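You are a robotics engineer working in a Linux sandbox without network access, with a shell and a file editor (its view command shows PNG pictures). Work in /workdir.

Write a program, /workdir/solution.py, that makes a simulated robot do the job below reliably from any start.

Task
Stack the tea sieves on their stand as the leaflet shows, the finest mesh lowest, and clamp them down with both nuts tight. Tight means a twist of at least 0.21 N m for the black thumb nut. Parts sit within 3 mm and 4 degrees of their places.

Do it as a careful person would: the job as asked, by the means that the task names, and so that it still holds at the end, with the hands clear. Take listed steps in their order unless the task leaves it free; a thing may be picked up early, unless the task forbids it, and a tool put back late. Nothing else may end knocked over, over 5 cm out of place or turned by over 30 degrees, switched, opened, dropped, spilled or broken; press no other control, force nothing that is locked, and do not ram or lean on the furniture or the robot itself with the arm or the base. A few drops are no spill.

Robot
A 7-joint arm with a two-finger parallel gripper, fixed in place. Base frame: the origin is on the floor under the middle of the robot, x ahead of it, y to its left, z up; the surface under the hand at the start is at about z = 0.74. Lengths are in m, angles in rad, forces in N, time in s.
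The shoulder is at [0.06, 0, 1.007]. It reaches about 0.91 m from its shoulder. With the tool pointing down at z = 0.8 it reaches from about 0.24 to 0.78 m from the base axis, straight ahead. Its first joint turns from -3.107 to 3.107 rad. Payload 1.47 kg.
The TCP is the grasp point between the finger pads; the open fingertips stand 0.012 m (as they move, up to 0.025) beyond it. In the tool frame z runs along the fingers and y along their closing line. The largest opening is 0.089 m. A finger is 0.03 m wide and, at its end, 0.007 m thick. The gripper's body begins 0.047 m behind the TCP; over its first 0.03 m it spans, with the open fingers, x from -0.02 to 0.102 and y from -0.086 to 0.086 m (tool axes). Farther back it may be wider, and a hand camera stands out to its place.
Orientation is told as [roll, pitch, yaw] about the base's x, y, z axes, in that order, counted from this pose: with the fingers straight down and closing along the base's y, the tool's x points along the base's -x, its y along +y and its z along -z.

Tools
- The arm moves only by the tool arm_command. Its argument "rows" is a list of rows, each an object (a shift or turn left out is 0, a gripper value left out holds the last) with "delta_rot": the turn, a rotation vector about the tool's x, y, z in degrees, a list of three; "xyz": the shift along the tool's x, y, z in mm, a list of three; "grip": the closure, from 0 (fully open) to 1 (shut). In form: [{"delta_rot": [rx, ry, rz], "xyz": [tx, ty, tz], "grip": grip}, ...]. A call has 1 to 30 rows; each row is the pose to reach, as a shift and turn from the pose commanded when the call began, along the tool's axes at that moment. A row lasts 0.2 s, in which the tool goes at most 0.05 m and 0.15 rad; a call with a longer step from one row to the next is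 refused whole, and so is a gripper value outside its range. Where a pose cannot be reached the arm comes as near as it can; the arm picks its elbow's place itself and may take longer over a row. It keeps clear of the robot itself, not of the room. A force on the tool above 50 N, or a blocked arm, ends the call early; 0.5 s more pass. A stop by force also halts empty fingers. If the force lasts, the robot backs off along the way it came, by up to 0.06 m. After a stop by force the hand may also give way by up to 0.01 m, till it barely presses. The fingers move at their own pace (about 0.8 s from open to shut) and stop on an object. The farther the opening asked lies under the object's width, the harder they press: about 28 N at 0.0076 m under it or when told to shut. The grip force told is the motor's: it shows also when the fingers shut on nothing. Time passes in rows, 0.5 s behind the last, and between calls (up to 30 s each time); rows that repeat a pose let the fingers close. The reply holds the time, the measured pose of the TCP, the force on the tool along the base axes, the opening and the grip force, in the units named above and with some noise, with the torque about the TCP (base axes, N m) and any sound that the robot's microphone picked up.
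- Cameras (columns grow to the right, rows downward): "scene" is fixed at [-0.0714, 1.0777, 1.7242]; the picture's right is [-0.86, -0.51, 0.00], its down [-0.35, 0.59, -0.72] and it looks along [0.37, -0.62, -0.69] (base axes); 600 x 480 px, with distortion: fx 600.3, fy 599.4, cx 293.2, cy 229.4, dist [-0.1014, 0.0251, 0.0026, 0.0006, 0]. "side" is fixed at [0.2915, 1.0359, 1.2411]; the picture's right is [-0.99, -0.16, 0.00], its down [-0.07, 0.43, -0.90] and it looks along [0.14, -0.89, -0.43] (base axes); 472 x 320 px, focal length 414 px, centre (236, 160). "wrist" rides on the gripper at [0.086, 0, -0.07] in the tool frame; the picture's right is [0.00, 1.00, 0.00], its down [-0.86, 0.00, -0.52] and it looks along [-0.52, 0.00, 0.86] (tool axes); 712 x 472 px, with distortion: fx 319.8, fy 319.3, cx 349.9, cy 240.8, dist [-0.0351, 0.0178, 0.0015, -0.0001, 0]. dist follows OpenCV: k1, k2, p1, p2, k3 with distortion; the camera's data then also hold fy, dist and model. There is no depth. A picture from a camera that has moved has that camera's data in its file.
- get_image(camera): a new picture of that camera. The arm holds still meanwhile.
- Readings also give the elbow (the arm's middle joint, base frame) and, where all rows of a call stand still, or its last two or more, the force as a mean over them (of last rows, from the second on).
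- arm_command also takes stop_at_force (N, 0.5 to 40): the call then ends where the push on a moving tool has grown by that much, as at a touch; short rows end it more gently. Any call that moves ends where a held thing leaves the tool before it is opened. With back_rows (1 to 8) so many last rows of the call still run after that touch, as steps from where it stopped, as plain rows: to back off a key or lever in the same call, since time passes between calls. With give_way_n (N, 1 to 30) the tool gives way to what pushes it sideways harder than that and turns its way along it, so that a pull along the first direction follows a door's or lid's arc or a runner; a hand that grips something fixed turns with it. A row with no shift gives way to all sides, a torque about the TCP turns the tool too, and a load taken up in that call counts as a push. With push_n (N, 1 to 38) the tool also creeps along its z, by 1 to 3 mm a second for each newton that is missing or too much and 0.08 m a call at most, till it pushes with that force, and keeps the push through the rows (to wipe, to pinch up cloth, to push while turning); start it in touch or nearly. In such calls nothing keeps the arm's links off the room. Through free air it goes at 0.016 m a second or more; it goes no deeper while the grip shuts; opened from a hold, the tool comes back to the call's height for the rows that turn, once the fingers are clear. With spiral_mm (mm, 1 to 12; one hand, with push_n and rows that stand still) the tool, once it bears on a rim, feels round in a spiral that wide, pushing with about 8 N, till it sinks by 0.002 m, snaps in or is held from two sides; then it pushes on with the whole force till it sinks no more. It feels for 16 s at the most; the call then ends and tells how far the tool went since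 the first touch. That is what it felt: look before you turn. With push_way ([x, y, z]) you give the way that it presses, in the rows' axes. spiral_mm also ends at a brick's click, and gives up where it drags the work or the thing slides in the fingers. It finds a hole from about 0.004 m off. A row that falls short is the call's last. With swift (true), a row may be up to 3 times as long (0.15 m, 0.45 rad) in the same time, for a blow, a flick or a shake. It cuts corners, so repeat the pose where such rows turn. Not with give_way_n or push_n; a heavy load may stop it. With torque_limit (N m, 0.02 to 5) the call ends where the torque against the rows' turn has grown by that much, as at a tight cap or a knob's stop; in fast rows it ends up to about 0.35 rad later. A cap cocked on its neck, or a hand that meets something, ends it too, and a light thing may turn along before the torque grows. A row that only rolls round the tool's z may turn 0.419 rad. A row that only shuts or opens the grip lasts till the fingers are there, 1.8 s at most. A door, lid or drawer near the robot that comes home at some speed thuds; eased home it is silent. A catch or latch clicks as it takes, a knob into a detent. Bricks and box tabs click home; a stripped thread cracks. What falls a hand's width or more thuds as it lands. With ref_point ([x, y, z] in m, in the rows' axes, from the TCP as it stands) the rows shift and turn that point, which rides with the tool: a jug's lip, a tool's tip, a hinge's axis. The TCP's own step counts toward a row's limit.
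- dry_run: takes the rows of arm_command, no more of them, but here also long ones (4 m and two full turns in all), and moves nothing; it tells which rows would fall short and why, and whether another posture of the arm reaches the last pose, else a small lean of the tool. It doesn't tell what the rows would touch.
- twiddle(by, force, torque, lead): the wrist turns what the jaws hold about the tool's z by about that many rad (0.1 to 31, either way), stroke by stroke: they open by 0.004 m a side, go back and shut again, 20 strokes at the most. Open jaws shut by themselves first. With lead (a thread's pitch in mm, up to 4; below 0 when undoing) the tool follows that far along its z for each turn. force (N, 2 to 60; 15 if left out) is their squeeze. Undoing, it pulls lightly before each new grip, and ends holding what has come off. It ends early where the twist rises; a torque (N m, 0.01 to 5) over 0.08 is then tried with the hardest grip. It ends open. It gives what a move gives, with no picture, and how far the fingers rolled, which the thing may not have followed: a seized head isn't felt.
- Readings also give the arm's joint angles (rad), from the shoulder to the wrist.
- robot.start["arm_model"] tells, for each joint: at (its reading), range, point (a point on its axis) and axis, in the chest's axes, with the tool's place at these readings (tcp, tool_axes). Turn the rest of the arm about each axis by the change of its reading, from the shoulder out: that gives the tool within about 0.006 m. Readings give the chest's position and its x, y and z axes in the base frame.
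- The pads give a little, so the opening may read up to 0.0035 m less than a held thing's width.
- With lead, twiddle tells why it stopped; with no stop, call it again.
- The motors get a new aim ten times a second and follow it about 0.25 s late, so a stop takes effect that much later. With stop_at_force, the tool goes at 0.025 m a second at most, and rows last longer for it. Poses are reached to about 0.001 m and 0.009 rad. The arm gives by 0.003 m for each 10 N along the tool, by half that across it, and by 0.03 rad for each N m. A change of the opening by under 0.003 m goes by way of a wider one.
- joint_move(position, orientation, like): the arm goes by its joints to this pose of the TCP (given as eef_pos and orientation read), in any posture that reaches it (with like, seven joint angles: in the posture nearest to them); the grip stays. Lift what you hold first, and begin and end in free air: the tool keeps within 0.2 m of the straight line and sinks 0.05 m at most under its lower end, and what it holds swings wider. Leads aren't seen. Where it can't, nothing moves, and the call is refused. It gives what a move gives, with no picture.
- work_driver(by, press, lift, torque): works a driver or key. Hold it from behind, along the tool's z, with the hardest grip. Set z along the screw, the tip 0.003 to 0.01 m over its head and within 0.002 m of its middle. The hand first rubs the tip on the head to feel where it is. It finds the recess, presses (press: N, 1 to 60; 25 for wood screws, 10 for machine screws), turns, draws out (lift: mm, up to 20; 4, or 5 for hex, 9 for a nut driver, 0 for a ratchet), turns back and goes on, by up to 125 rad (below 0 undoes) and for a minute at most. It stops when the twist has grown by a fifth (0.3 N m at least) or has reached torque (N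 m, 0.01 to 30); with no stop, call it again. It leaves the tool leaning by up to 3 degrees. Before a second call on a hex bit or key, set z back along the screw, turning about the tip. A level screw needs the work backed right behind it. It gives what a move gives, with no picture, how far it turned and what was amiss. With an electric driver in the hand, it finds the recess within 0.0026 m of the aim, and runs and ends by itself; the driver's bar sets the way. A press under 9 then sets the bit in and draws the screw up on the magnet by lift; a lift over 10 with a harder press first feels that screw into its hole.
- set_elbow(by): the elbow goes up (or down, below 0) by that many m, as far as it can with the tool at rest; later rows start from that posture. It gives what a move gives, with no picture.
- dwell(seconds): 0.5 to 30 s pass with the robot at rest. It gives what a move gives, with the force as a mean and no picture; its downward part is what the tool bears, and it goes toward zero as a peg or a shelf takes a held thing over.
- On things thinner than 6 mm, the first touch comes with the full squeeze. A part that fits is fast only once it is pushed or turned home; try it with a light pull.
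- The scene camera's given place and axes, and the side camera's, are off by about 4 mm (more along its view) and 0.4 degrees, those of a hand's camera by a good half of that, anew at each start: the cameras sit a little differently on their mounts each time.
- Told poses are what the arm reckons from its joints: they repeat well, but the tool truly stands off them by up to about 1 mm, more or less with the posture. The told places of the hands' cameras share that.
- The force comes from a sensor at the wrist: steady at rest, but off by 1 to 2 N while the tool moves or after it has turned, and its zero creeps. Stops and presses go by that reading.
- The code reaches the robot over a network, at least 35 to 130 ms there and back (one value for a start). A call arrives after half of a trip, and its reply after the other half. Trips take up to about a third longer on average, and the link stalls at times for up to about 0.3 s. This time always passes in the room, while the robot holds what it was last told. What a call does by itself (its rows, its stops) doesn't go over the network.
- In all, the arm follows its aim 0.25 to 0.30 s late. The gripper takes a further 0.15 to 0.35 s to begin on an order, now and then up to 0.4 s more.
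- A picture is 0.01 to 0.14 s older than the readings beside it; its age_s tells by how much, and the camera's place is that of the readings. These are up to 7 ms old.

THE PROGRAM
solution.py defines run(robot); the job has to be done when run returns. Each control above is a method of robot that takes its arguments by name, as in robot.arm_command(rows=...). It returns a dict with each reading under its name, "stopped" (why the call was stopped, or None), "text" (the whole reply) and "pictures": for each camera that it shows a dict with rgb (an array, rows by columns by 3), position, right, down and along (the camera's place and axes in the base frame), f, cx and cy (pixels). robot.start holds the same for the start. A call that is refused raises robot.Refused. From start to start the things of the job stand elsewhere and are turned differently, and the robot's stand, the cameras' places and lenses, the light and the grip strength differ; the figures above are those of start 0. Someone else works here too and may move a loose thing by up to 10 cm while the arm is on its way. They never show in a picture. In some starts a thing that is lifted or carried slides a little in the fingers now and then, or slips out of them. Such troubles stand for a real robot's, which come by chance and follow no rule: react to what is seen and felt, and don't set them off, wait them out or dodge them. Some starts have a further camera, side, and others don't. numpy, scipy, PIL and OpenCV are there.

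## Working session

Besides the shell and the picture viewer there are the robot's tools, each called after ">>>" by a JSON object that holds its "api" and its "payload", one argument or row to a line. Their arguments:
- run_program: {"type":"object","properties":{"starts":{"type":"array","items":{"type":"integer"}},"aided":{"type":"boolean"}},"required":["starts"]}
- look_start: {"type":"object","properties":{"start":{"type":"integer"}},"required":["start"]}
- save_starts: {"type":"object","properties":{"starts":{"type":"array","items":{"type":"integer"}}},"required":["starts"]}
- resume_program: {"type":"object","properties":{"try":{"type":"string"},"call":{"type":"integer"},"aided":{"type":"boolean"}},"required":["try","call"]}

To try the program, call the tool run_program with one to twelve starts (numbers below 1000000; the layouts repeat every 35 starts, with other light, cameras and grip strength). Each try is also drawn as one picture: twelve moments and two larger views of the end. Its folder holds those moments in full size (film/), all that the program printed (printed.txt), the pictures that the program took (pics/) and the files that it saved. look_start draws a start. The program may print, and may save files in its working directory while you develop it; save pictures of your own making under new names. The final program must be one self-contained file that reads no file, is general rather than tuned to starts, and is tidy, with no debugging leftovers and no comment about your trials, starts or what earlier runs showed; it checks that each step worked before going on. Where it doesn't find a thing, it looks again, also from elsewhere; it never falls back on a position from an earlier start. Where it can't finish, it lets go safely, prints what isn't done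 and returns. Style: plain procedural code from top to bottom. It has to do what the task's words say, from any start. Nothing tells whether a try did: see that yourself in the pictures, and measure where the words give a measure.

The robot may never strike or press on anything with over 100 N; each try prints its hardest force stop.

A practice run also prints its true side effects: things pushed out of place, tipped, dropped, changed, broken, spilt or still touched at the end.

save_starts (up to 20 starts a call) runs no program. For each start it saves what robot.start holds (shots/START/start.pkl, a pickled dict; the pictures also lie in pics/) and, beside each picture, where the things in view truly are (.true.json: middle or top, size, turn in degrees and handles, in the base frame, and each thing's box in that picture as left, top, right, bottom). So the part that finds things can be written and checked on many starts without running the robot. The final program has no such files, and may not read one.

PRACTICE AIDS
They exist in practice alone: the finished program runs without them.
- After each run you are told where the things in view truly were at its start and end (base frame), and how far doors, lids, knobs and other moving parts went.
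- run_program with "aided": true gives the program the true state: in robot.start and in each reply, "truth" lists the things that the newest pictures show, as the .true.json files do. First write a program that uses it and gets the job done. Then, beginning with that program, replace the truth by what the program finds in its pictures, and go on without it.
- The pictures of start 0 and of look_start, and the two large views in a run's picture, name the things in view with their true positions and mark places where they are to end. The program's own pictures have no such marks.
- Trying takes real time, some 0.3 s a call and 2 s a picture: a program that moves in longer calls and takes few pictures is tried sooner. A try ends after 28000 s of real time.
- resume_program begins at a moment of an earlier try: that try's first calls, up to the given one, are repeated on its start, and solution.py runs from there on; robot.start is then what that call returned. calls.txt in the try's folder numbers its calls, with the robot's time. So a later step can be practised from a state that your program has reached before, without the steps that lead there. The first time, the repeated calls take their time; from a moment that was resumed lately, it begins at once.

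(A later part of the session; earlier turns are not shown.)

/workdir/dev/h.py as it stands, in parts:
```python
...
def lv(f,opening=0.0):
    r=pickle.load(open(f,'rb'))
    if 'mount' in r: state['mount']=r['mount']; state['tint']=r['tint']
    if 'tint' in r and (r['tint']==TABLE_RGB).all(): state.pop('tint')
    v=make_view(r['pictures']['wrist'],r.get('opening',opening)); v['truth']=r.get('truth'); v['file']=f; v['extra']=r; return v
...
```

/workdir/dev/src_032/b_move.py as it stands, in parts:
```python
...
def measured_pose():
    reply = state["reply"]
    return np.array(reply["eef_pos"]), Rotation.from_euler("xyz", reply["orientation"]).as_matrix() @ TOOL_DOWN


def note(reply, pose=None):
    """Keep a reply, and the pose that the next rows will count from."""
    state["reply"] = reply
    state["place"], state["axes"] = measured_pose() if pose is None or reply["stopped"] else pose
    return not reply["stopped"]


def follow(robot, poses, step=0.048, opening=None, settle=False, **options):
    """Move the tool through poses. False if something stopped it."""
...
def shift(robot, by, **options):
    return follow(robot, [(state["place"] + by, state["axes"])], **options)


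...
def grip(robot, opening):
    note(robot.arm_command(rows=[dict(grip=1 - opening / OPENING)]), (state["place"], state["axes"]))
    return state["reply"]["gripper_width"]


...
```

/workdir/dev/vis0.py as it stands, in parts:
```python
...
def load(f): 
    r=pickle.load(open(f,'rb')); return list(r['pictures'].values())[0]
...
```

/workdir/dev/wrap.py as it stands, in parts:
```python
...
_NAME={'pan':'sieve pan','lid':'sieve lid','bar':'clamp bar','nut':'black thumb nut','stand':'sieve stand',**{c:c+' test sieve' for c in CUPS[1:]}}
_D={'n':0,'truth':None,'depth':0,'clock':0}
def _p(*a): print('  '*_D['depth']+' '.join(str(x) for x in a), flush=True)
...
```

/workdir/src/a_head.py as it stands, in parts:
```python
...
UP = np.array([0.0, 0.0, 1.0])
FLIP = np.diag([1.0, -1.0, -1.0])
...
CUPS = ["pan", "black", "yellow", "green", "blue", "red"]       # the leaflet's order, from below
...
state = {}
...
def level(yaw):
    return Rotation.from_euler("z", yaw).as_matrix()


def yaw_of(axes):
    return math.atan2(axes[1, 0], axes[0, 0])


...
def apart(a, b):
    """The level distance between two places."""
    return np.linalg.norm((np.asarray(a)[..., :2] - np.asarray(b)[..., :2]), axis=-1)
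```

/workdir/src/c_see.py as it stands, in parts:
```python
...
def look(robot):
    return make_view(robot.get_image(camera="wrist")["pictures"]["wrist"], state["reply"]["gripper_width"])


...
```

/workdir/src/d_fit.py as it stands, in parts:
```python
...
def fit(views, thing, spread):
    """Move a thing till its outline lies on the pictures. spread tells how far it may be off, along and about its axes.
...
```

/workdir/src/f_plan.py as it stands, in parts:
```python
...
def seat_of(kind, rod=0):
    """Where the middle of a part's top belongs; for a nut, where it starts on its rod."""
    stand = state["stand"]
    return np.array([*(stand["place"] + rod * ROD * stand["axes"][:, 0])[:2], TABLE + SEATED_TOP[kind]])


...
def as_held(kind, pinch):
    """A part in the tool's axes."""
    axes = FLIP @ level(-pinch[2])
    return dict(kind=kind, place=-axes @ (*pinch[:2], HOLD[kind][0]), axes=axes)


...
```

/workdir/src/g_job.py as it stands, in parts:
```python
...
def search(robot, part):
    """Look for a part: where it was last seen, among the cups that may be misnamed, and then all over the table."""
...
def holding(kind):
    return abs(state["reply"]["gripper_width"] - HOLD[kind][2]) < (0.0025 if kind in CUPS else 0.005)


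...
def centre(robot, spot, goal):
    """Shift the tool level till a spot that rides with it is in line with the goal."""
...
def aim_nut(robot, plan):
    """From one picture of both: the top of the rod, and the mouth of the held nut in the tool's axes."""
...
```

```bash
cd /workdir; cat dev/exp13.py; cat dev/variants.txt; cat dev/wrap.py; cat dev/mk.sh dev/sum.sh dev/show.sh; cat dev/exp0.py
```

```text
_PEEK=()
def run(robot):
    import pickle
    V=open('/workdir/dev/variants.txt').read().split('\n'); open('/workdir/dev/variants.txt','w').write('\n'.join(V[1:]))
    state.clear(); note(robot.start)
    r=pickle.load(open('/workdir/runs/040_start37/v237.pkl','rb'))
    state.update(mount=r['mount'],tint=r['tint'],stand=r['stand'], parts=[], done=CUPS+['lid','bar'], nuts={}, stack=0.16)
    _p('VARIANT',V[0]); mode=V[0].split()
    plan=dict(kind='nut',rod=1,heading=yaw_of(state['axes']),held=as_held('nut',(0,0,0)))
    axes=level(plan['heading'])@FLIP
    def snap():
        T=_D['truth']; return np.array([[*np.array([t for t in T if t['name']==_NAME[k]][0]['centre'][:2])*1000,[t for t in T if t['name']==_NAME[k]][0]['yaw']] for k in ['stand']+CUPS+['lid']])
    hover=state['place']+UP*0.018; last=None; info=''
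    for k in range(11):
        follow(robot,[(np.array([*state['place'][:2],hover[2]]),axes),(hover,axes)],step=0.004,settle=True)
        if 'light' in mode and k==0: grip(robot,0.0245)
        top,mouth=aim_nut(robot,plan); now=snap()
        if last is not None: d=now-last; _p('RESULT',info,'stand',d[0],'sieves moved',np.round(np.linalg.norm(d[1:,:2],axis=1),1),'sum %.1f'%np.linalg.norm(d[1:,:2],axis=1).sum())
        last=now
        if k==10 or not holding('nut'): break
        nudge=0.0015*level(plan['heading']+[0,2,1,3,0,2,1,3,0.5,2.5][k]*np.pi/2)[:,0]
        follow(robot, [(top + nudge + UP * 0.0035 - axes @ mouth, axes)], settle=True)
        centre(robot, mouth, top + nudge)
        if 'slow' in mode: shift(robot,-UP*0.0053,step=0.0004,settle=True,stop_at_force=20)
        else: touch(robot, 0.009, 4, 0.0012)
        p,a=measured_pose(); info=f"k={k} mouth-top={np.round((p+a@mouth-top)*1000,1)} F={np.round(state['reply']['ft_force'],1)}"


# ================= DEV WRAPPER =================
import pickle as _pk, time as _tm, traceback as _tb, re as _re
np.set_printoptions(suppress=True, linewidth=220, precision=4, legacy='1.25')
_NAME={'pan':'sieve pan','lid':'sieve lid','bar':'clamp bar','nut':'black thumb nut','stand':'sieve stand',**{c:c+' test sieve' for c in CUPS[1:]}}
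_D={'n':0,'truth':None,'depth':0,'clock':0}
def _p(*a): print('  '*_D['depth']+' '.join(str(x) for x in a), flush=True)
class _Proxy:
    def __init__(s, r): s.r=r; s.start=r.start; s.Refused=r.Refused
    def __getattr__(s, name):
        f=getattr(s.r,name)
        def call(**kw):
            try: rep=f(**kw)
            except s.r.Refused as e:
                _p('!! refused',name,str(e)[:200]); raise
            _D['n']+=1
            if rep.get('truth') is not None and name=='get_image': _D['truth']=rep['truth']
            if name=='get_image':
                pics=rep['pictures']
                _pk.dump(dict(pictures=pics,truth=rep.get('truth'),mount=state['mount'],tint=state.get('tint',TABLE_RGB),opening=state['reply']['gripper_width'],stand=state.get('stand')),open(f"v{_D['n']:03d}.pkl",'wb'))
                _p(f"#{_D['n']} image")
            else:
                if name=='twiddle': _p('ROLLED',rep.get('fingers rolled'),rep.get('strokes'))
                _D['clock']=rep['clock']
                o={k:v for k,v in kw.items() if k not in('rows','position','orientation','like')}
                h=_re.findall(r'heard[^\n]*',rep['text'])
                _p(f"#{_D['n']} t={rep['clock']:.1f} {name[:5]} {len(kw.get('rows',[]))} {o or ''} pos={np.array(rep['eef_pos'])} w={rep['gripper_width']:.4f} g={rep['grip_force']:.0f} F={np.round(rep['ft_force'],1)} Mz={rep['moment'][2]:.3f} j7={rep['joint angles'][6] if 'joint angles' in rep else ''}",('STOP '+str(rep['stopped'])[:160]) if rep['stopped'] else '',h or '')
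            return rep
        return call
def _fmt(x):
    if isinstance(x,dict) and 'place' in x and 'kind' in x:
        return f"<{x['kind']} {x['place']} yaw={math.degrees(yaw_of(x['axes'])):.1f} tilt={math.degrees(tilt_of(x['axes'])):.1f} sh={x.get('share',-1):.2f}>"
    if isinstance(x,dict) and 'grasp' in x: return f"<plan {x['kind']} pinch={np.round(x['pinch'],3)} grasp={x['grasp']} end={x['end']} seat={x['over'] is not None} cost={x['cost']:.2f}>"
    if isinstance(x,dict): return '{..}'
    if isinstance(x,_Proxy): return ''
    if isinstance(x,list): return '['+' '.join(_fmt(y) for y in x)+']'
    return str(x)
def _true(kind):
    return ' '.join(f"[{t.get('centre',t.get('middle'))} yaw={t.get('yaw')} tilt={t.get('tilt')}]" for t in (_D['truth'] or []) if t['name']==_NAME[part_of(kind)])
_PEEK=globals().get('_PEEK',('start_nut','run_down','tighten','reach_nut'))
def _peek(robot,tag):
    T=robot.get_image(camera='wrist')['truth']; S=[t for t in T if t['name']=='sieve stand']
    if not S: return
    c=np.array(S[0]['centre'])
    _p('PEEK',tag,c[:2],S[0]['yaw'],' '.join('%2.0f,%2.0f|'%tuple((np.array(t['centre'])-c)[:2]*1000) for k in CUPS+['lid','bar'] for t in T if t['name']==_NAME[k]),[(t['centre'][2],t['yaw']) for t in T if 'nut' in t['name']])
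def _wrap(name):
    f=globals()[name]
    def g(*a,**k):
        loud=name in _LOUD
        if loud: _p('>',name,*[_fmt(x) for x in a]); _D['depth']+=1
        t=_tm.process_time()
        try: r=f(*a,**k)
        finally:
            if loud: _D['depth']-=1
        extra=''
        kinds=[x['kind'] if isinstance(x,dict) else x for x in a if (isinstance(x,dict) and 'kind' in x) or (isinstance(x,str) and x in _NAME)]
        if name in('recognise','on_stack','in_hand','search','is_seated') and kinds: extra='TRUE '+_true(kinds[0])+' STAND '+_true('stand')
        if name=='in_hand':
            pl,ax=a[0]['tool']; extra=f"world={pl+ax@r['place']} "+extra
        if name in('gauge_stand','survey','check_seat'): extra=_fmt(state.get('stand'))+' TRUE '+_true('stand')
        if name=='track_stand': extra='share=%.2f '%_D.get('share',-1)+_fmt(state['stand'])+' TRUE '+_true('stand')
        if name=='survey': extra+='\n'+'\n'.join('      '+_fmt(x) for x in state['parts'])
        _p('<',name,_fmt(r),extra,f'cpu={_tm.process_time()-t:.1f}')
        if name in _PEEK and _D['truth']: _peek(a[0],name)
        return r
    globals()[name]=g
_LOUD=[n for n in 'calibrate survey gauge_stand search pick_up carry take_back turn_over lower_in check_seat stack start_nut run_down screw_on tighten stands_firm centre'.split() if n in globals()]+globals().get('_MORE_LOUD',[])
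for _n in _LOUD+[n for n in 'recognise on_stack in_hand make_plan is_seated track_stand reach_nut'.split() if n in globals()]: _wrap(_n)
_fit=fit
def fit(*a):
    r=_fit(*a); _D['share']=r['share']; return r
_run=run
def run(robot):
    try: _run(_Proxy(robot))
    except Exception: _tb.print_exc(file=__import__('sys').stdout); raise
    _p('END clock',_D['clock'])
    print(' '*4200)
#!/bin/sh
cd /workdir; cat src/*.py $1 dev/wrap.py > solution.py; python -c "import ast;ast.parse(open('solution.py').read())"; wc -l solution.py
#!/bin/sh
for d in /workdir/runs/$1_start*; do echo "== $(basename $d)"; grep -E "trying again|< carry False|recognise None|take_back <|> turn_over|left the tool|heard|refused|< gauge_stand False|start_nut None|run_down False|tighten False|Not done|make_plan None|on_stack None|is_seated False|< search|Error|blocked|STOP.*(50|limit )" $d/printed.txt | sed -E 's/ STAND.*//; s/^ +//; s/; the commanded.*//; s/F=\[.*STOP/STOP/' | cut -c1-190; done
#!/bin/sh
grep -v '^ *$' /workdir/runs/$1/printed.txt | sed -E 's/ STAND.*//; s/; the commanded.*//; s/STOP stopped in row/STOP/; s/the force on the tool changed by as much as was asked/force/; s/ grasp=\[[^]]*\] end=\[[^]]*\]//; s/  cpu=.*//; s/^ +//' | cut -c1-200
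_PEEK=('start_nut','run_down'); _MORE_LOUD=['aim_nut']
```

```bash
cd /workdir; cat > dev/exp14.py <<'EOF'
_PEEK=()
def run(robot):
    import pickle
    V=open('/workdir/dev/variants.txt').read().split('\n'); open('/workdir/dev/variants.txt','w').write('\n'.join(V[1:]))
    state.clear(); note(robot.start)
    r=pickle.load(open('/workdir/runs/040_start37/v237.pkl','rb'))
    state.update(mount=r['mount'],tint=r['tint'],stand=r['stand'], parts=[], done=CUPS+['lid','bar'], nuts={}, stack=0.16)
    _p('VARIANT',V[0]); mode=V[0].split(); off=float(mode[0])/1000; gap=float(mode[1])/1000
    plan=dict(kind='nut',rod=1,heading=yaw_of(state['axes']),held=as_held('nut',(0,0,0)))
    axes=level(plan['heading'])@FLIP
    def snap():
        T=_D['truth']; return np.array([[*np.array([t for t in T if t['name']==_NAME[k]][0]['centre'][:2])*1000,[t for t in T if t['name']==_NAME[k]][0]['yaw']] for k in ['stand']+CUPS+['lid']])
    hover=state['place']+UP*0.018; last=None; info=''
    for k in range(9):
        follow(robot,[(np.array([*state['place'][:2],hover[2]]),axes),(hover,axes)],step=0.004,settle=True)
        top,mouth=aim_nut(robot,plan); now=snap()
        if last is not None: d=now-last; _p('RESULT lifted: stand',d[0],'sieves moved',np.round(np.linalg.norm(d[1:,:2],axis=1),1),'sum %.1f'%np.linalg.norm(d[1:,:2],axis=1).sum(),'mouth',np.round(mouth*1000,1))
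        last=now
        if k==8 or not holding('nut'): break
        nudge=off*level(plan['heading']+[0,2,1,3,0.5,2.5,1.5,3.5][k]*np.pi/2)[:,0]
        follow(robot, [(top + nudge + UP * g - axes @ mouth, axes) for g in (0.006,gap)], settle=True)
        centre(robot, mouth, top + nudge)
        p,a=measured_pose(); info=f"k={k} mouth-top={np.round((p+a@mouth-top)*1000,1)}"
        grip(robot,0.030)
        shift(robot,-UP*(gap+0.0015),settle=True)
        look(robot); now=snap(); d=now-last; last=now
        N=[t for t in _D['truth'] if 'nut' in t['name'] and np.linalg.norm(np.array(t['centre'])[:2]-top[:2])<0.05]
        _p('RESULT',info,'settled: stand',d[0],'sum %.1f'%np.linalg.norm(d[1:,:2],axis=1).sum(),[(np.round((np.array(t['centre'])-top)*1000,1),t.get('tilt')) for t in N])
        w=grip(robot,0.0)
        look(robot); now=snap(); d=now-last; last=now
        _p('RESULT gripped: stand',d[0],'sum %.1f'%np.linalg.norm(d[1:,:2],axis=1).sum(),w,np.round(state['reply']['ft_force'],1))
EOF
printf '1.4 2\n2.5 2\n1.4 1.2\n' > dev/variants.txt; dev/mk.sh dev/exp14.py
```

```text
1491 solution.py
```

>>> {"api": "resume_program", "payload": {
  "try": "runs/040_start37",
  "call": 242,
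  "aided": true
}}

```text
start 37: the program ran to its end; ended at 476 s after 91 calls; force stops 0; side effects: sieves nut1 is still touched; picture: runs/051_start37/film.png
truly, at the start (base frame, m): sieve stand middle [0.527, 0.343, 0.836], turned -45.0 degrees; sieve pan middle [0.78, 0.13, 0.754], turned -25.0 degrees; black test sieve middle [0.293, 0.357, 0.754], turned -134.0 degrees; yellow test sieve middle [0.582, 0.169, 0.754], turned 43.0 degrees; green test sieve middle [0.307, 0.628, 0.754], turned -151.0 degrees; blue test sieve middle [0.712, 0.307, 0.754], turned 129.0 degrees; red test sieve middle [0.421, 0.515, 0.754], turned 125.0 degrees; sieve lid middle [0.16, 0.534, 0.752], turned 2.0 degrees; clamp bar middle [0.407, 0.265, 0.754], turned 174.0 degrees; black thumb nut middle [0.67, 0.061, 0.75], turned -49.0 degrees; black thumb nut middle [0.622, 0.014, 0.75], turned 43.0 degrees
truly, at the end (base frame, m): sieve stand middle [0.526, 0.343, 0.836], turned -44.0 degrees; sieve pan middle [0.525, 0.342, 0.77], turned 6.0 degrees; black test sieve middle [0.525, 0.343, 0.792], turned -163.0 degrees; yellow test sieve middle [0.525, 0.344, 0.814], turned 73.0 degrees; green test sieve middle [0.525, 0.344, 0.836], turned 150.0 degrees; blue test sieve middle [0.524, 0.345, 0.858], turned 114.0 degrees; red test sieve middle [0.524, 0.344, 0.88], turned 125.0 degrees; sieve lid middle [0.524, 0.344, 0.9], turned -58.0 degrees; clamp bar middle [0.525, 0.344, 0.911], turned 136.0 degrees; black thumb nut middle [0.573, 0.297, 0.936], turned 72.0 degrees; black thumb nut middle [0.479, 0.39, 0.964], turned 74.0 degrees; sieve leaflet middle [0.58, 0.715, 0.873], turned -47.0 degrees
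```

```bash
cd /workdir; grep -E "VARIANT|RESULT" runs/051_start37/printed.txt | cut -c1-220
```

```text
VARIANT 1.4 2
RESULT k=0 mouth-top=[-1.1  1.4  1.6] settled: stand [0. 0. 0.] sum 0.0 [(array([-2.4,  3.6, 10. ]), 6)]
RESULT gripped: stand [0. 0. 0.] sum 0.0 0.0268 [0.1 0.1 0.2]
RESULT lifted: stand [0. 0. 0.] sieves moved [0. 0. 0. 0. 0. 0. 0.] sum 0.0 mouth [ 0.1 -0.1 29.7]
RESULT k=1 mouth-top=[ 1.3 -0.9  2.2] settled: stand [0. 0. 0.] sum 0.0 [(array([0.6, 0.7, 9. ]), 0)]
RESULT gripped: stand [0. 0. 0.] sum 0.0 0.0268 [ 0.4 -0.1 -0.1]
RESULT lifted: stand [0. 0. 0.] sieves moved [0. 0. 0. 0. 0. 0. 0.] sum 0.0 mouth [ 0.5 -0.  29.8]
RESULT k=2 mouth-top=[-1.4 -1.3  1.7] settled: stand [0. 0. 0.] sum 0.0 [(array([-3.3, -0.4, 10. ]), 6)]
RESULT gripped: stand [-1.  0.  0.] sum 9.3 0.0268 [3.3 2.4 0. ]
RESULT lifted: stand [0. 0. 0.] sieves moved [0. 0. 0. 0. 0. 0. 0.] sum 0.0 mouth [-0.  -0.1 30. ]
RESULT k=3 mouth-top=[1.4 1.1 1.8] settled: stand [0. 0. 0.] sum 0.0 [(array([ 0.5, -0. ,  9. ]), 0)]
RESULT gripped: stand [0. 0. 0.] sum 0.0 0.0268 [-2.4 -2.4  1. ]
RESULT lifted: stand [0. 0. 0.] sieves moved [0. 0. 0. 0. 0. 0. 0.] sum 0.0 mouth [-0.9 -0.  30.5]
RESULT k=4 mouth-top=[-1.1 -0.4  1.9] settled: stand [0. 0. 0.] sum 1.0 [(array([ 0.6, -0.1,  9. ]), 0)]
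RESULT gripped: stand [0. 0. 0.] sum 0.0 0.0268 [ 2.7  2.1 -0.1]
RESULT lifted: stand [0. 0. 1.] sieves moved [1.  0.  0.  0.  0.  1.4 0. ] sum 2.4 mouth [-2.2 -0.1 31. ]
RESULT k=5 mouth-top=[ 0.9 -0.8  1.9] settled: stand [0. 0. 0.] sum 0.0 [(array([0.3, 0. , 9. ]), 0)]
RESULT gripped: stand [0. 0. 0.] sum 0.0 0.0268 [1.  0.6 0.4]
RESULT lifted: stand [0. 0. 0.] sieves moved [0. 0. 0. 0. 0. 0. 0.] sum 0.0 mouth [-2.5 -0.  31.6]
RESULT k=6 mouth-top=[-0.3 -1.7  2.3] settled: stand [0. 0. 0.] sum 1.0 [(array([ 0.1, -0.1,  9. ]), 0)]
RESULT gripped: stand [0. 0. 0.] sum 0.0 0.0268 [2.9 2.7 0.2]
RESULT lifted: stand [0. 0. 0.] sieves moved [0. 0. 0. 0. 0. 0. 0.] sum 0.0 mouth [-2.9 -0.1 32.1]
RESULT k=7 mouth-top=[-0.4  0.8  1.7] settled: stand [0. 0. 0.] sum 0.0 [(array([-1.6,  3. , 10. ]), 6)]
RESULT gripped: stand [0. 0. 0.] sum 0.0 0.0268 [ 0.4 -0.2  0.5]
RESULT lifted: stand [0. 0. 0.] sieves moved [0. 0. 0. 0. 0. 0. 0.] sum 0.0 mouth [-1.9 -0.1 32. ]
```

>>> {"api": "resume_program", "payload": {
  "try": "runs/040_start37",
  "call": 242,
  "aided": true
}}

```text
start 37: the program ran to its end; ended at 404 s after 14 calls; force stops 0; side effects: none; picture: runs/052_start37/film.png
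truly, at the start (base frame, m): sieve stand middle [0.527, 0.343, 0.836], turned -45.0 degrees; sieve pan middle [0.78, 0.13, 0.754], turned -25.0 degrees; black test sieve middle [0.293, 0.357, 0.754], turned -134.0 degrees; yellow test sieve middle [0.582, 0.169, 0.754], turned 43.0 degrees; green test sieve middle [0.307, 0.628, 0.754], turned -151.0 degrees; blue test sieve middle [0.712, 0.307, 0.754], turned 129.0 degrees; red test sieve middle [0.421, 0.515, 0.754], turned 125.0 degrees; sieve lid middle [0.16, 0.534, 0.752], turned 2.0 degrees; clamp bar middle [0.407, 0.265, 0.754], turned 174.0 degrees; black thumb nut middle [0.67, 0.061, 0.75], turned -49.0 degrees; black thumb nut middle [0.622, 0.014, 0.75], turned 43.0 degrees
truly, at the end (base frame, m): sieve stand middle [0.527, 0.343, 0.836], turned -45.0 degrees; sieve pan middle [0.526, 0.343, 0.77], turned 5.0 degrees; black test sieve middle [0.526, 0.342, 0.792], turned -163.0 degrees; yellow test sieve middle [0.527, 0.343, 0.814], turned 72.0 degrees; green test sieve middle [0.526, 0.343, 0.836], turned 149.0 degrees; blue test sieve middle [0.525, 0.343, 0.858], turned 113.0 degrees; red test sieve middle [0.525, 0.344, 0.88], turned 126.0 degrees; sieve lid middle [0.526, 0.344, 0.9], turned -58.0 degrees; clamp bar middle [0.526, 0.344, 0.911], turned 135.0 degrees; black thumb nut middle [0.573, 0.296, 0.936], turned 71.0 degrees; black thumb nut middle [0.449, 0.406, 0.753], turned -88.0 degrees; sieve leaflet middle [0.58, 0.715, 0.873], turned -47.0 degrees
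```

```bash
cd /workdir; grep -E "VARIANT|RESULT" runs/052_start37/printed.txt | cut -c1-220; printf '1.4 1.2\n0.6 1.2\n0.6 2\n' > dev/variants.txt
```

```text
VARIANT 2.5 2
RESULT k=0 mouth-top=[-2.1  1.9  1.5] settled: stand [0. 0. 0.] sum 0.0 [(array([ -30.4,   16.6, -180. ]), 90)]
RESULT gripped: stand [0. 0. 0.] sum 0.0 0.0 [0.2 0.1 0.3]
RESULT lifted: stand [0. 0. 0.] sieves moved [0. 0. 0. 0. 0. 0. 0.] sum 0.0 mouth [-0.7 -0.  29.6]
```

>>> {"api": "resume_program", "payload": {
  "try": "runs/040_start37",
  "call": 242,
  "aided": true
}}

```text
start 37: the program ran to its end; ended at 472 s after 87 calls; force stops 0; side effects: sieves nut1 is still touched; picture: runs/053_start37/film.png
truly, at the start (base frame, m): sieve stand middle [0.527, 0.343, 0.836], turned -45.0 degrees; sieve pan middle [0.78, 0.13, 0.754], turned -25.0 degrees; black test sieve middle [0.293, 0.357, 0.754], turned -134.0 degrees; yellow test sieve middle [0.582, 0.169, 0.754], turned 43.0 degrees; green test sieve middle [0.307, 0.628, 0.754], turned -151.0 degrees; blue test sieve middle [0.712, 0.307, 0.754], turned 129.0 degrees; red test sieve middle [0.421, 0.515, 0.754], turned 125.0 degrees; sieve lid middle [0.16, 0.534, 0.752], turned 2.0 degrees; clamp bar middle [0.407, 0.265, 0.754], turned 174.0 degrees; black thumb nut middle [0.67, 0.061, 0.75], turned -49.0 degrees; black thumb nut middle [0.622, 0.014, 0.75], turned 43.0 degrees
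truly, at the end (base frame, m): sieve stand middle [0.526, 0.343, 0.836], turned -45.0 degrees; sieve pan middle [0.526, 0.343, 0.77], turned 6.0 degrees; black test sieve middle [0.526, 0.342, 0.792], turned -163.0 degrees; yellow test sieve middle [0.526, 0.343, 0.814], turned 72.0 degrees; green test sieve middle [0.526, 0.343, 0.836], turned 149.0 degrees; blue test sieve middle [0.525, 0.343, 0.858], turned 113.0 degrees; red test sieve middle [0.525, 0.344, 0.88], turned 126.0 degrees; sieve lid middle [0.526, 0.344, 0.9], turned -58.0 degrees; clamp bar middle [0.526, 0.344, 0.911], turned 135.0 degrees; black thumb nut middle [0.573, 0.297, 0.936], turned 71.0 degrees; black thumb nut middle [0.482, 0.386, 0.963], turned 73.0 degrees; sieve leaflet middle [0.58, 0.715, 0.873], turned -47.0 degrees
```

>>> {"api": "resume_program", "payload": {
  "try": "runs/040_start37",
  "call": 242,
  "aided": true
}}

```text
start 37: the program ran to its end; ended at 452 s after 65 calls; force stops 0; side effects: none; picture: runs/054_start37/film.png
truly, at the start (base frame, m): sieve stand middle [0.527, 0.343, 0.836], turned -45.0 degrees; sieve pan middle [0.78, 0.13, 0.754], turned -25.0 degrees; black test sieve middle [0.293, 0.357, 0.754], turned -134.0 degrees; yellow test sieve middle [0.582, 0.169, 0.754], turned 43.0 degrees; green test sieve middle [0.307, 0.628, 0.754], turned -151.0 degrees; blue test sieve middle [0.712, 0.307, 0.754], turned 129.0 degrees; red test sieve middle [0.421, 0.515, 0.754], turned 125.0 degrees; sieve lid middle [0.16, 0.534, 0.752], turned 2.0 degrees; clamp bar middle [0.407, 0.265, 0.754], turned 174.0 degrees; black thumb nut middle [0.67, 0.061, 0.75], turned -49.0 degrees; black thumb nut middle [0.622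, 0.014, 0.75], turned 43.0 degrees
truly, at the end (base frame, m): sieve stand middle [0.526, 0.343, 0.836], turned -45.0 degrees; sieve pan middle [0.526, 0.343, 0.77], turned 6.0 degrees; black test sieve middle [0.526, 0.342, 0.792], turned -163.0 degrees; yellow test sieve middle [0.526, 0.343, 0.814], turned 72.0 degrees; green test sieve middle [0.526, 0.343, 0.836], turned 149.0 degrees; blue test sieve middle [0.525, 0.343, 0.858], turned 114.0 degrees; red test sieve middle [0.525, 0.344, 0.88], turned 126.0 degrees; sieve lid middle [0.526, 0.344, 0.9], turned -58.0 degrees; clamp bar middle [0.526, 0.344, 0.911], turned 135.0 degrees; black thumb nut middle [0.573, 0.296, 0.936], turned 71.0 degrees; black thumb nut middle [0.435, 0.577, 0.753], turned 157.0 degrees; sieve leaflet middle [0.58, 0.715, 0.873], turned -47.0 degrees
```

```bash
cd /workdir; grep -hE "VARIANT|RESULT" runs/05[34]_start37/printed.txt | cut -c1-220
```

```text
VARIANT 1.4 1.2
RESULT k=0 mouth-top=[-1.2  1.3  1.1] settled: stand [0. 0. 0.] sum 0.0 [(array([-2.4,  3.6, 10. ]), 6)]
RESULT gripped: stand [0. 0. 0.] sum 0.0 0.0268 [0.2 0.1 0.2]
RESULT lifted: stand [0. 0. 0.] sieves moved [0. 0. 0. 0. 0. 0. 0.] sum 0.0 mouth [-0.  -0.1 28.9]
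RESULT k=1 mouth-top=[ 1.4 -0.8  0.9] settled: stand [0. 0. 0.] sum 0.0 [(array([0.6, 0.5, 9. ]), 0)]
RESULT gripped: stand [0. 0. 0.] sum 0.0 0.0268 [ 0.5 -0.3  0.4]
RESULT lifted: stand [0. 0. 0.] sieves moved [0. 0. 0. 0. 0. 0. 0.] sum 0.0 mouth [ 0.4 -0.1 29.7]
RESULT k=2 mouth-top=[-0.8 -0.3  0.5] settled: stand [0. 0. 0.] sum 0.0 [(array([0.6, 0.7, 9. ]), 0)]
RESULT gripped: stand [0. 0. 0.] sum 0.0 0.0268 [2.8 3.  0.3]
RESULT lifted: stand [0. 0. 0.] sieves moved [0. 0. 1. 0. 0. 0. 0.] sum 1.0 mouth [-0.7 -0.1 29.8]
RESULT k=3 mouth-top=[1.2 0.7 0.8] settled: stand [0. 0. 0.] sum 0.0 [(array([0.8, 0.7, 9. ]), 0)]
RESULT gripped: stand [0. 0. 0.] sum 0.0 0.0268 [-1.8 -1.8  0.8]
RESULT lifted: stand [0. 0. 0.] sieves moved [0. 0. 0. 0. 0. 0. 0.] sum 0.0 mouth [-1.2 -0.1 30.4]
RESULT k=4 mouth-top=[-1.1  0.   0.7] settled: stand [-1.  0.  0.] sum 0.0 [(array([0.8, 0.4, 9. ]), 0)]
RESULT gripped: stand [0. 0. 0.] sum 0.0 0.0268 [2.  1.4 0.3]
RESULT lifted: stand [0. 0. 0.] sieves moved [0. 0. 0. 0. 0. 0. 0.] sum 0.0 mouth [-3.3 -0.1 30.2]
RESULT k=5 mouth-top=[ 1.9 -0.1  1. ] settled: stand [0. 0. 0.] sum 0.0 [(array([1.2, 0.6, 9. ]), 0)]
RESULT gripped: stand [0. 0. 0.] sum 0.0 0.0268 [-0.5 -1.   0.5]
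RESULT lifted: stand [0. 0. 0.] sieves moved [0. 0. 0. 0. 0. 0. 0.] sum 0.0 mouth [-3.7 -0.  30.8]
RESULT k=6 mouth-top=[-0.4 -1.   1.3] settled: stand [0. 0. 0.] sum 0.0 [(array([1. , 0.7, 9. ]), 0)]
RESULT gripped: stand [0. 0. 0.] sum 0.0 0.0273 [2.9 3.1 0.1]
RESULT lifted: stand [0. 0. 0.] sieves moved [0. 0. 0. 0. 0. 0. 0.] sum 0.0 mouth [-3.9 -0.1 31.4]
RESULT k=7 mouth-top=[0.3 1.3 0.9] settled: stand [0. 0. 0.] sum 0.0 [(array([0.1, 0.8, 9. ]), 0)]
RESULT gripped: stand [0. 0. 0.] sum 0.0 0.0273 [-1.5 -2.   0.6]
RESULT lifted: stand [0. 0. 0.] sieves moved [0. 0. 0. 0. 0. 0. 0.] sum 0.0 mouth [-5.4 -0.1 31.8]
VARIANT 0.6 1.2
RESULT k=0 mouth-top=[-1.3  0.5  0.7] settled: stand [0. 0. 0.] sum 0.0 [(array([0.6, 0.6, 9. ]), 0)]
RESULT gripped: stand [0. 0. 0.] sum 0.0 0.0268 [2.  1.9 0.6]
RESULT lifted: stand [0. 0. 0.] sieves moved [0. 0. 0. 0. 0. 0. 0.] sum 0.0 mouth [-2.7 -0.  30. ]
RESULT k=1 mouth-top=[ 0.3 -0.8  1.2] settled: stand [0. 0. 0.] sum 0.0 [(array([0.7, 0.5, 9. ]), 0)]
RESULT gripped: stand [0. 0. 0.] sum 0.0 0.0268 [1.8 1.4 0.3]
RESULT lifted: stand [0. 0. 0.] sieves moved [0. 0. 0. 0. 0. 0. 0.] sum 0.0 mouth [-3.3 -0.1 30.2]
RESULT k=2 mouth-top=[-0.3 -0.2  1.2] settled: stand [0. 0. 0.] sum 0.0 [(array([0.8, 0.9, 9. ]), 0)]
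RESULT gripped: stand [0. 0. 0.] sum 0.0 0.0268 [2.1 1.8 0.1]
RESULT lifted: stand [-1.  0.  0.] sieves moved [0. 0. 1. 0. 0. 0. 0.] sum 1.0 mouth [-4.3 -0.1 30.6]
RESULT k=3 mouth-top=[0.7 0.8 0.9] settled: stand [0. 0. 0.] sum 0.0 [(array([1.1, 0.8, 9. ]), 0)]
RESULT gripped: stand [0. 0. 0.] sum 0.0 0.0268 [-0.9 -1.2  0.4]
RESULT lifted: stand [0. 0. 0.] sieves moved [0. 0. 0. 0. 0. 0. 0.] sum 0.0 mouth [-5.4 -0.1 31.2]
RESULT k=4 mouth-top=[-0.5  0.3  0.7] settled: stand [0. 0. 0.] sum 0.0 [(array([-1.9,  4.7, 13. ]), 55)]
RESULT gripped: stand [0. 0. 0.] sum 0.0 0.0304 [ 0.5 -0.4  0.4]
RESULT lifted: stand [0. 0. 0.] sieves moved [0. 0. 0. 0. 0. 0. 0.] sum 0.0 mouth [-5.4 -0.1 31.2]
RESULT k=5 mouth-top=[0.4 0.4 0.9] settled: stand [0. 0. 0.] sum 0.0 []
RESULT gripped: stand [0. 0. 0.] sum 0.0 0.0 [ 0.3 -0.1  0.1]
RESULT lifted: stand [0. 0. 0.] sieves moved [0. 0. 0. 0. 0. 0. 0.] sum 0.0 mouth [-5.4 -0.1 31.2]
```

```bash
cd /workdir/dev; cat t58.py; timeout 500 python t58.py 2>&1 | tail -30
```

```text
from h import *
import re
rows=[];ims=[]
for d in sorted(sum([glob.glob(f'../runs/{n}_start*') for n in sys.argv[1:]],[])):
    L=open(d+'/printed.txt').read().split('\n')
    P=lambda l:np.array([float(x) for x in re.search(r'pos=\[([^\]]*)\]',l)[1].split()])
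    F=lambda l:np.array([float(x) for x in re.search(r'F=\[([^\]]*)\]',l)[1].split()])
    for i,l in enumerate(L):
        if '> aim_nut' not in l: continue
        f=f"{d}/v{int(re.search(r'#([0-9]+) image',L[i+1])[1]):03d}.pkl"
        v=lv(f); state['stand']=v['extra']['stand']; pl,ax=v['tool']
        top0=min([seat_of('nut',r)-UP*0.021 for r in(-1,1)],key=lambda p:apart(p,pl))
        held=fit([v],dict(kind='nut',place=pl+ax@(0,0,0.0085),axes=ax@FLIP),(0.0015, 0.0005, 0.0015, 0, 0.03, 0))
        mouth=(held['place']-0.021*held['axes'][:,2]-pl)@ax
        rod=fit([v],dict(kind='rod',place=top0,axes=level(0)),(0.001,0.001,0,0,0,0))
        t=[x for x in L[i:] if "'stop_at_force': 4" in x][0]; tw=[x for x in L[i:] if "push_n" in x][0]
        R=level(yaw_of(ax))@FLIP
        felt=P(t)+R@mouth+F(t)*0.00015
        both=(P(t)+F(t)*0.00015+R@mouth+P(tw)+F(tw)*0.00015+R@level(FIRST_TURN)@mouth)/2
        rows.append([held['share'],rod['share'],*mouth*1000,*((rod['place']-top0)@R*1000)[:2],*((felt-rod['place'])@R*1000),*((both-rod['place'])@R*1000)[:2]])
        print(f[8:],' '.join('%5.2f'%x for x in rows[-1]))
        im=draw(v,held); im=draw(v,rod,im)[230:400,280:420]; ims.append(cv2.resize(im,None,fx=1.5,fy=1.5,interpolation=cv2.INTER_CUBIC))
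rows=np.array(rows); print('shares | mouth | rod-gauge xy | felt-rod xyz | both'); print(rows.mean(0).round(2)); print(rows.std(0).round(2)); tile(ims,6)
/workdir/dev/t58.py:23: RuntimeWarning: Mean of empty slice.
  rows=np.array(rows); print('shares | mouth | rod-gauge xy | felt-rod xyz | both'); print(rows.mean(0).round(2)); print(rows.std(0).round(2)); tile(ims,6)
numpy/_core/_methods.py:144: RuntimeWarning: invalid value encountered in scalar divide
  ret = ret.dtype.type(ret / rcount)
numpy/_core/_methods.py:222: RuntimeWarning: Degrees of freedom <= 0 for slice
  ret = _var(a, axis=axis, dtype=dtype, out=out, ddof=ddof,
numpy/_core/_methods.py:180: RuntimeWarning: invalid value encountered in divide
  arrmean = um.true_divide(arrmean, div, out=arrmean,
numpy/_core/_methods.py:214: RuntimeWarning: invalid value encountered in scalar divide
  ret = ret.dtype.type(ret / rcount)
shares | mouth | rod-gauge xy | felt-rod xyz | both
nan
nan
Traceback (most recent call last):
  File "/workdir/dev/t58.py", line 23, in <module>
    rows=np.array(rows); print('shares | mouth | rod-gauge xy | felt-rod xyz | both'); print(rows.mean(0).round(2)); print(rows.std(0).round(2)); tile(ims,6)
                                                                                                                                                  ~~~~^^^^^^^
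  File "/workdir/dev/h.py", line 16, in tile
    h=max(i.shape[0] for i in ims); w=max(i.shape[1] for i in ims)
ValueError: max() iterable argument is empty
```

```bash
cd /workdir/dev; timeout 500 python t58.py 036 037 038 039 040 2>&1 | tail -30; cat h.py
```

```text
037_start34/v003.pkl  0.96  1.00  0.56 -0.18 29.51 -1.51 -0.04 -0.37  0.53  1.38 -0.11  0.94
038_start29/v003.pkl  1.00  0.98 -0.11 -0.05 29.47 -1.15 -1.30 -0.07 -0.94  0.97 -0.04 -1.06
039_start31/v003.pkl  0.77  0.98 -0.05 -0.12 28.95 -1.08 -0.88 -0.26 -0.76  0.91 -0.14 -0.82
040_start35/v200.pkl  1.00  0.91 -0.88 -0.00 29.88  0.15 -0.52 -0.65 -0.68  1.63 -0.88 -0.62
040_start35/v255.pkl  0.96  0.58 -1.31 -0.06 30.06  0.31  0.46 -0.64 -0.41  1.93 -0.40 -0.14
040_start36/v227.pkl  1.00  0.98  0.42  0.04 29.20 -0.29 -0.45  0.26  0.22  0.87  0.84  0.59
040_start36/v277.pkl  1.00  1.00  0.39  0.00 29.66 -0.60 -0.11  0.47  0.33  0.95  1.12  0.60
040_start37/v185.pkl  1.00  1.00 -0.24  0.01 29.69 -1.02 -0.51 -0.69  0.39  1.82 -0.09  0.53
040_start37/v237.pkl  1.00  1.00 -0.79 -0.05 29.63 -0.86 -0.92 -0.93  1.02  2.37 -0.25  1.14
040_start40/v191.pkl  0.96  0.97 -0.14  0.14 29.61  0.41 -0.05 -0.63 -0.06  1.23 -0.03  0.09
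040_start40/v245.pkl  0.96  0.88 -0.36  0.07 29.75 -0.67 -0.92 -0.14  0.04  1.56  0.32  0.16
040_start41/v208.pkl  1.00  0.85 -0.16 -0.02 29.51  0.17 -0.47 -0.38 -0.25  1.83  0.36  0.14
040_start41/v262.pkl  1.00  0.57  0.27  0.04 29.75 -0.89  0.04  0.05  0.10  1.69  0.89  0.48
040_start42/v298.pkl  1.00  0.90  0.84 -0.01 29.95  0.72 -0.21  0.03  0.19  1.30  0.54  0.30
040_start42/v376.pkl  1.00  0.98 -0.69  0.01 29.52 -0.28  0.37  0.32  0.25  1.48  0.83  0.39
040_start43/v191.pkl  1.00  1.00  0.31  0.23 28.96 -1.09  0.52 -0.54  0.33  0.56  0.42  0.40
040_start43/v241.pkl  0.96  1.00  0.21  0.16 29.15 -1.08 -0.62 -0.02  0.25  0.78  1.01  0.38
shares | mouth | rod-gauge xy | felt-rod xyz | both
[ 0.98  0.92 -0.1   0.01 29.54 -0.52 -0.33 -0.25  0.03  1.37  0.26  0.21]
[0.05 0.13 0.55 0.1  0.31 0.64 0.51 0.39 0.49 0.47 0.55 0.57]
import sys,glob,pickle,time,os; sys.path.insert(0,'/workdir/dev')
exec(compile(''.join(open(f).read() for f in sorted(glob.glob('/workdir/src/*.py'))),'sol','exec'))
state.update(mount=np.zeros(3),done=[],nuts={},stack=RING_TOP,parts=[])
NAME={'pan':'sieve pan','lid':'sieve lid','bar':'clamp bar','nut':'black thumb nut','stand':'sieve stand',**{c:c+' test sieve' for c in CUPS[1:]}}
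def lv(f,opening=0.0):
    r=pickle.load(open(f,'rb'))
    if 'mount' in r: state['mount']=r['mount']; state['tint']=r['tint']
    if 'tint' in r and (r['tint']==TABLE_RGB).all(): state.pop('tint')
    v=make_view(r['pictures']['wrist'],r.get('opening',opening)); v['truth']=r.get('truth'); v['file']=f; v['extra']=r; return v
def cal(d):
    state.pop('tint',None); state['mount']=np.zeros(3); v=make_view(pickle.load(open(f'/workdir/shots/{d}/start.pkl','rb'))['pictures']['wrist'],0); v['seen'][:]=1
    f=fit([v],dict(kind='fingers',place=v['tool'][0],axes=v['tool'][1]),(.0025,.002,.0035,0,0,0)); state['mount']=(v['tool'][0]-f['place'])@v['tool'][1]; return f['share']
def tr(v,k): return [t for t in v['truth'] if t['name']==NAME[k]]
def bgr(im): return np.clip(im[...,::-1]*130,0,255).astype(np.uint8).copy()
def tile(ims,cols,out='/workdir/view/a.png'):
    h=max(i.shape[0] for i in ims); w=max(i.shape[1] for i in ims)
    ims=[cv2.copyMakeBorder(i,0,h-i.shape[0],0,w-i.shape[1],0) for i in ims]
    while len(ims)%cols: ims.append(np.zeros_like(ims[0]))
    cv2.imwrite(out,np.vstack([np.hstack(ims[i:i+cols]) for i in range(0,len(ims),cols)]))
np.set_printoptions(suppress=True,linewidth=200,precision=4,legacy='1.25')
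def draw(v,t,im=None,col=(0,0,255)):
    im=bgr(v['img']) if im is None else im
    eye=(v['position']-t['place'])@t['axes']
    for w,s,(p,_) in outlines(t['kind'],eye):
        for u in project(v,t['place']+p@t['axes'].T): cv2.circle(im,(int(u[0]*16),int(u[1]*16)),8,col,-1,cv2.LINE_AA,4)
    return im
STARTS=[1,7,8,9,12,16,18,19,22,28,30,31]
```

```bash
cd /workdir/dev; cat > t59.py <<'EOF'
from h import *
import re
rows=[]
for d in sorted(sum([glob.glob(f'../runs/{n}_start*') for n in sys.argv[1:]],[])):
    L=open(d+'/printed.txt').read().split('\n')
    P=lambda l:np.array([float(x) for x in re.search(r'pos=\[([^\]]*)\]',l)[1].split()])
    F=lambda l:np.array([float(x) for x in re.search(r'F=\[([^\]]*)\]',l)[1].split()])
    V=lambda l:f"{d}/v{int(re.search(r'#([0-9]+) image',l)[1]):03d}.pkl"
    for i,l in enumerate(L):
        if '> aim_nut' not in l: continue
        g=max(k for k in range(i) if '< gauge_stand' in L[k]); gv=[lv(V(x)) for x in L[:g] if re.search(r'#[0-9]+ image',x)][-2:] if 0 else [lv(V(x)) for x in [x for x in L[:g] if re.search(r'#[0-9]+ image',x)][-2:]]
        f=V(L[i+1]); v=lv(f); state['stand']=v['extra']['stand']; pl,ax=v['tool']
        state.update(done=CUPS+['lid','bar'],stack=0.16,nuts={-1:0} if any('< run_down' in x for x in L[:i]) else {})
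        st=fit(gv,state['stand'],(0.001, 0.001, 0.001, 0.004, 0.004, 0.005))
        top0=min([seat_of('nut',r)-UP*0.021 for r in(-1,1)],key=lambda p:apart(p,pl))
        r2=fit(gv,dict(kind='rod',place=top0,axes=level(0)),(0.001,0.001,0.001,0,0,0))
        held=fit([v],dict(kind='nut',place=pl+ax@(0,0,0.0085),axes=ax@FLIP),(0.0015, 0.0005, 0.0015, 0, 0.03, 0))
        mouth=(held['place']-0.021*held['axes'][:,2]-pl)@ax
        rod=fit([v],dict(kind='rod',place=top0,axes=level(0)),(0.001,0.001,0,0,0,0))
        t=[x for x in L[i:] if "'stop_at_force': 4" in x][0]
        R=level(yaw_of(ax))@FLIP
        felt=P(t)+R@mouth+F(t)*0.00015
        rows.append([st['share'],-(st['place'][2]-top0[2])*1000,r2['share'],-(r2['place'][2]-top0[2])*1000,*((rod['place']-top0)@R*1000)[:2],*((felt-rod['place'])@R*1000),*((felt-r2['place'])@R*1000)])
        print(f[8:],' '.join('%5.2f'%x for x in rows[-1]))
rows=np.array(rows); print('share, stand z down | share, rod z down | rod-gauge xy | felt-rod xyz | felt - rod2 xyz'); print(rows.mean(0).round(2)); print(rows.std(0).round(2)); print(np.corrcoef(rows.T).round(2))
EOF
timeout 550 python t59.py 040
```

```text
040_start35/v200.pkl  0.73  0.16  0.82  0.06  0.15 -0.52 -0.65 -0.68  1.63 -0.27 -0.20  1.57
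040_start35/v255.pkl  0.77  0.39  0.85  0.03  0.31  0.46 -0.64 -0.41  1.93 -0.62 -0.99  1.90
040_start36/v227.pkl  0.83 -0.54  0.82 -0.90 -0.29 -0.45  0.26  0.22  0.87  0.08  0.25  1.77
040_start36/v277.pkl  0.92 -0.34  0.86 -0.76 -0.60 -0.11  0.47  0.33  0.95 -0.28  0.15  1.71
040_start37/v185.pkl  0.73 -0.11  0.86 -0.22 -1.02 -0.51 -0.69  0.39  1.82 -1.23  0.34  2.04
040_start37/v237.pkl  0.76 -0.17  0.84 -0.39 -0.86 -0.92 -0.93  1.02  2.37 -1.36  0.14  2.76
040_start40/v191.pkl  0.58 -0.51  0.80  0.14  0.41 -0.05 -0.63 -0.06  1.23  0.03  0.12  1.10
040_start40/v245.pkl  0.52  0.85  0.87  0.94 -0.67 -0.92 -0.14  0.04  1.56 -1.87 -0.29  0.62
040_start41/v208.pkl  0.69 -0.72  0.82 -0.38  0.17 -0.47 -0.38 -0.25  1.83 -0.13 -0.16  2.22
040_start41/v262.pkl  0.69 -0.31  0.84  0.38 -0.89  0.04  0.05  0.10  1.69 -1.29  0.12  1.31
040_start42/v298.pkl  0.67 -0.67  0.44  0.47  0.72 -0.21  0.03  0.19  1.30  2.60  1.54  0.83
040_start42/v376.pkl  0.77  0.49  0.81  0.34 -0.28  0.37  0.32  0.25  1.48 -0.28  0.46  1.13
040_start43/v191.pkl  0.80 -1.40  0.89 -1.16 -1.09  0.52 -0.54  0.33  0.56 -0.97  0.55  1.72
040_start43/v241.pkl  0.88 -1.69  0.84 -1.85 -1.08 -0.62 -0.02  0.25  0.78 -0.97 -0.14  2.63
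share, stand z down | share, rod z down | rod-gauge xy | felt-rod xyz | felt - rod2 xyz
[ 0.74 -0.32  0.81 -0.24 -0.36 -0.24 -0.25  0.12  1.43 -0.47  0.13  1.66]
[0.11 0.67 0.11 0.71 0.59 0.45 0.43 0.39 0.49 1.03 0.54 0.61]
[[ 1.   -0.43  0.22 -0.78 -0.36  0.21  0.31  0.26 -0.38 -0.   -0.02  0.61]
 [-0.43  1.    0.12  0.79  0.22 -0.07 -0.04 -0.23  0.6  -0.21 -0.32 -0.44]
 [ 0.22  0.12  1.   -0.31 -0.62 -0.   -0.19  0.01  0.02 -0.89 -0.72  0.38]
 [-0.78  0.79 -0.31  1.    0.45  0.01 -0.05 -0.28  0.54  0.12  0.06 -0.74]
 [-0.36  0.22 -0.62  0.45  1.    0.18 -0.04 -0.58  0.16  0.75  0.08 -0.39]
 [ 0.21 -0.07 -0.    0.01  0.18  1.    0.16 -0.22 -0.3   0.2   0.07 -0.25]
 [ 0.31 -0.04 -0.19 -0.05 -0.04  0.16  1.    0.07 -0.52  0.28  0.29 -0.35]
 [ 0.26 -0.23  0.01 -0.28 -0.58 -0.22  0.07  1.   -0.01 -0.18  0.44  0.32]
 [-0.38  0.6   0.02  0.54  0.16 -0.3  -0.52 -0.01  1.   -0.22 -0.31  0.17]
 [-0.   -0.21 -0.89  0.12  0.75  0.2   0.28 -0.18 -0.22  1.    0.63 -0.31]
 [-0.02 -0.32 -0.72  0.06  0.08  0.07  0.29  0.44 -0.31  0.63  1.   -0.31]
 [ 0.61 -0.44  0.38 -0.74 -0.39 -0.25 -0.35  0.32  0.17 -0.31 -0.31  1.  ]]
```

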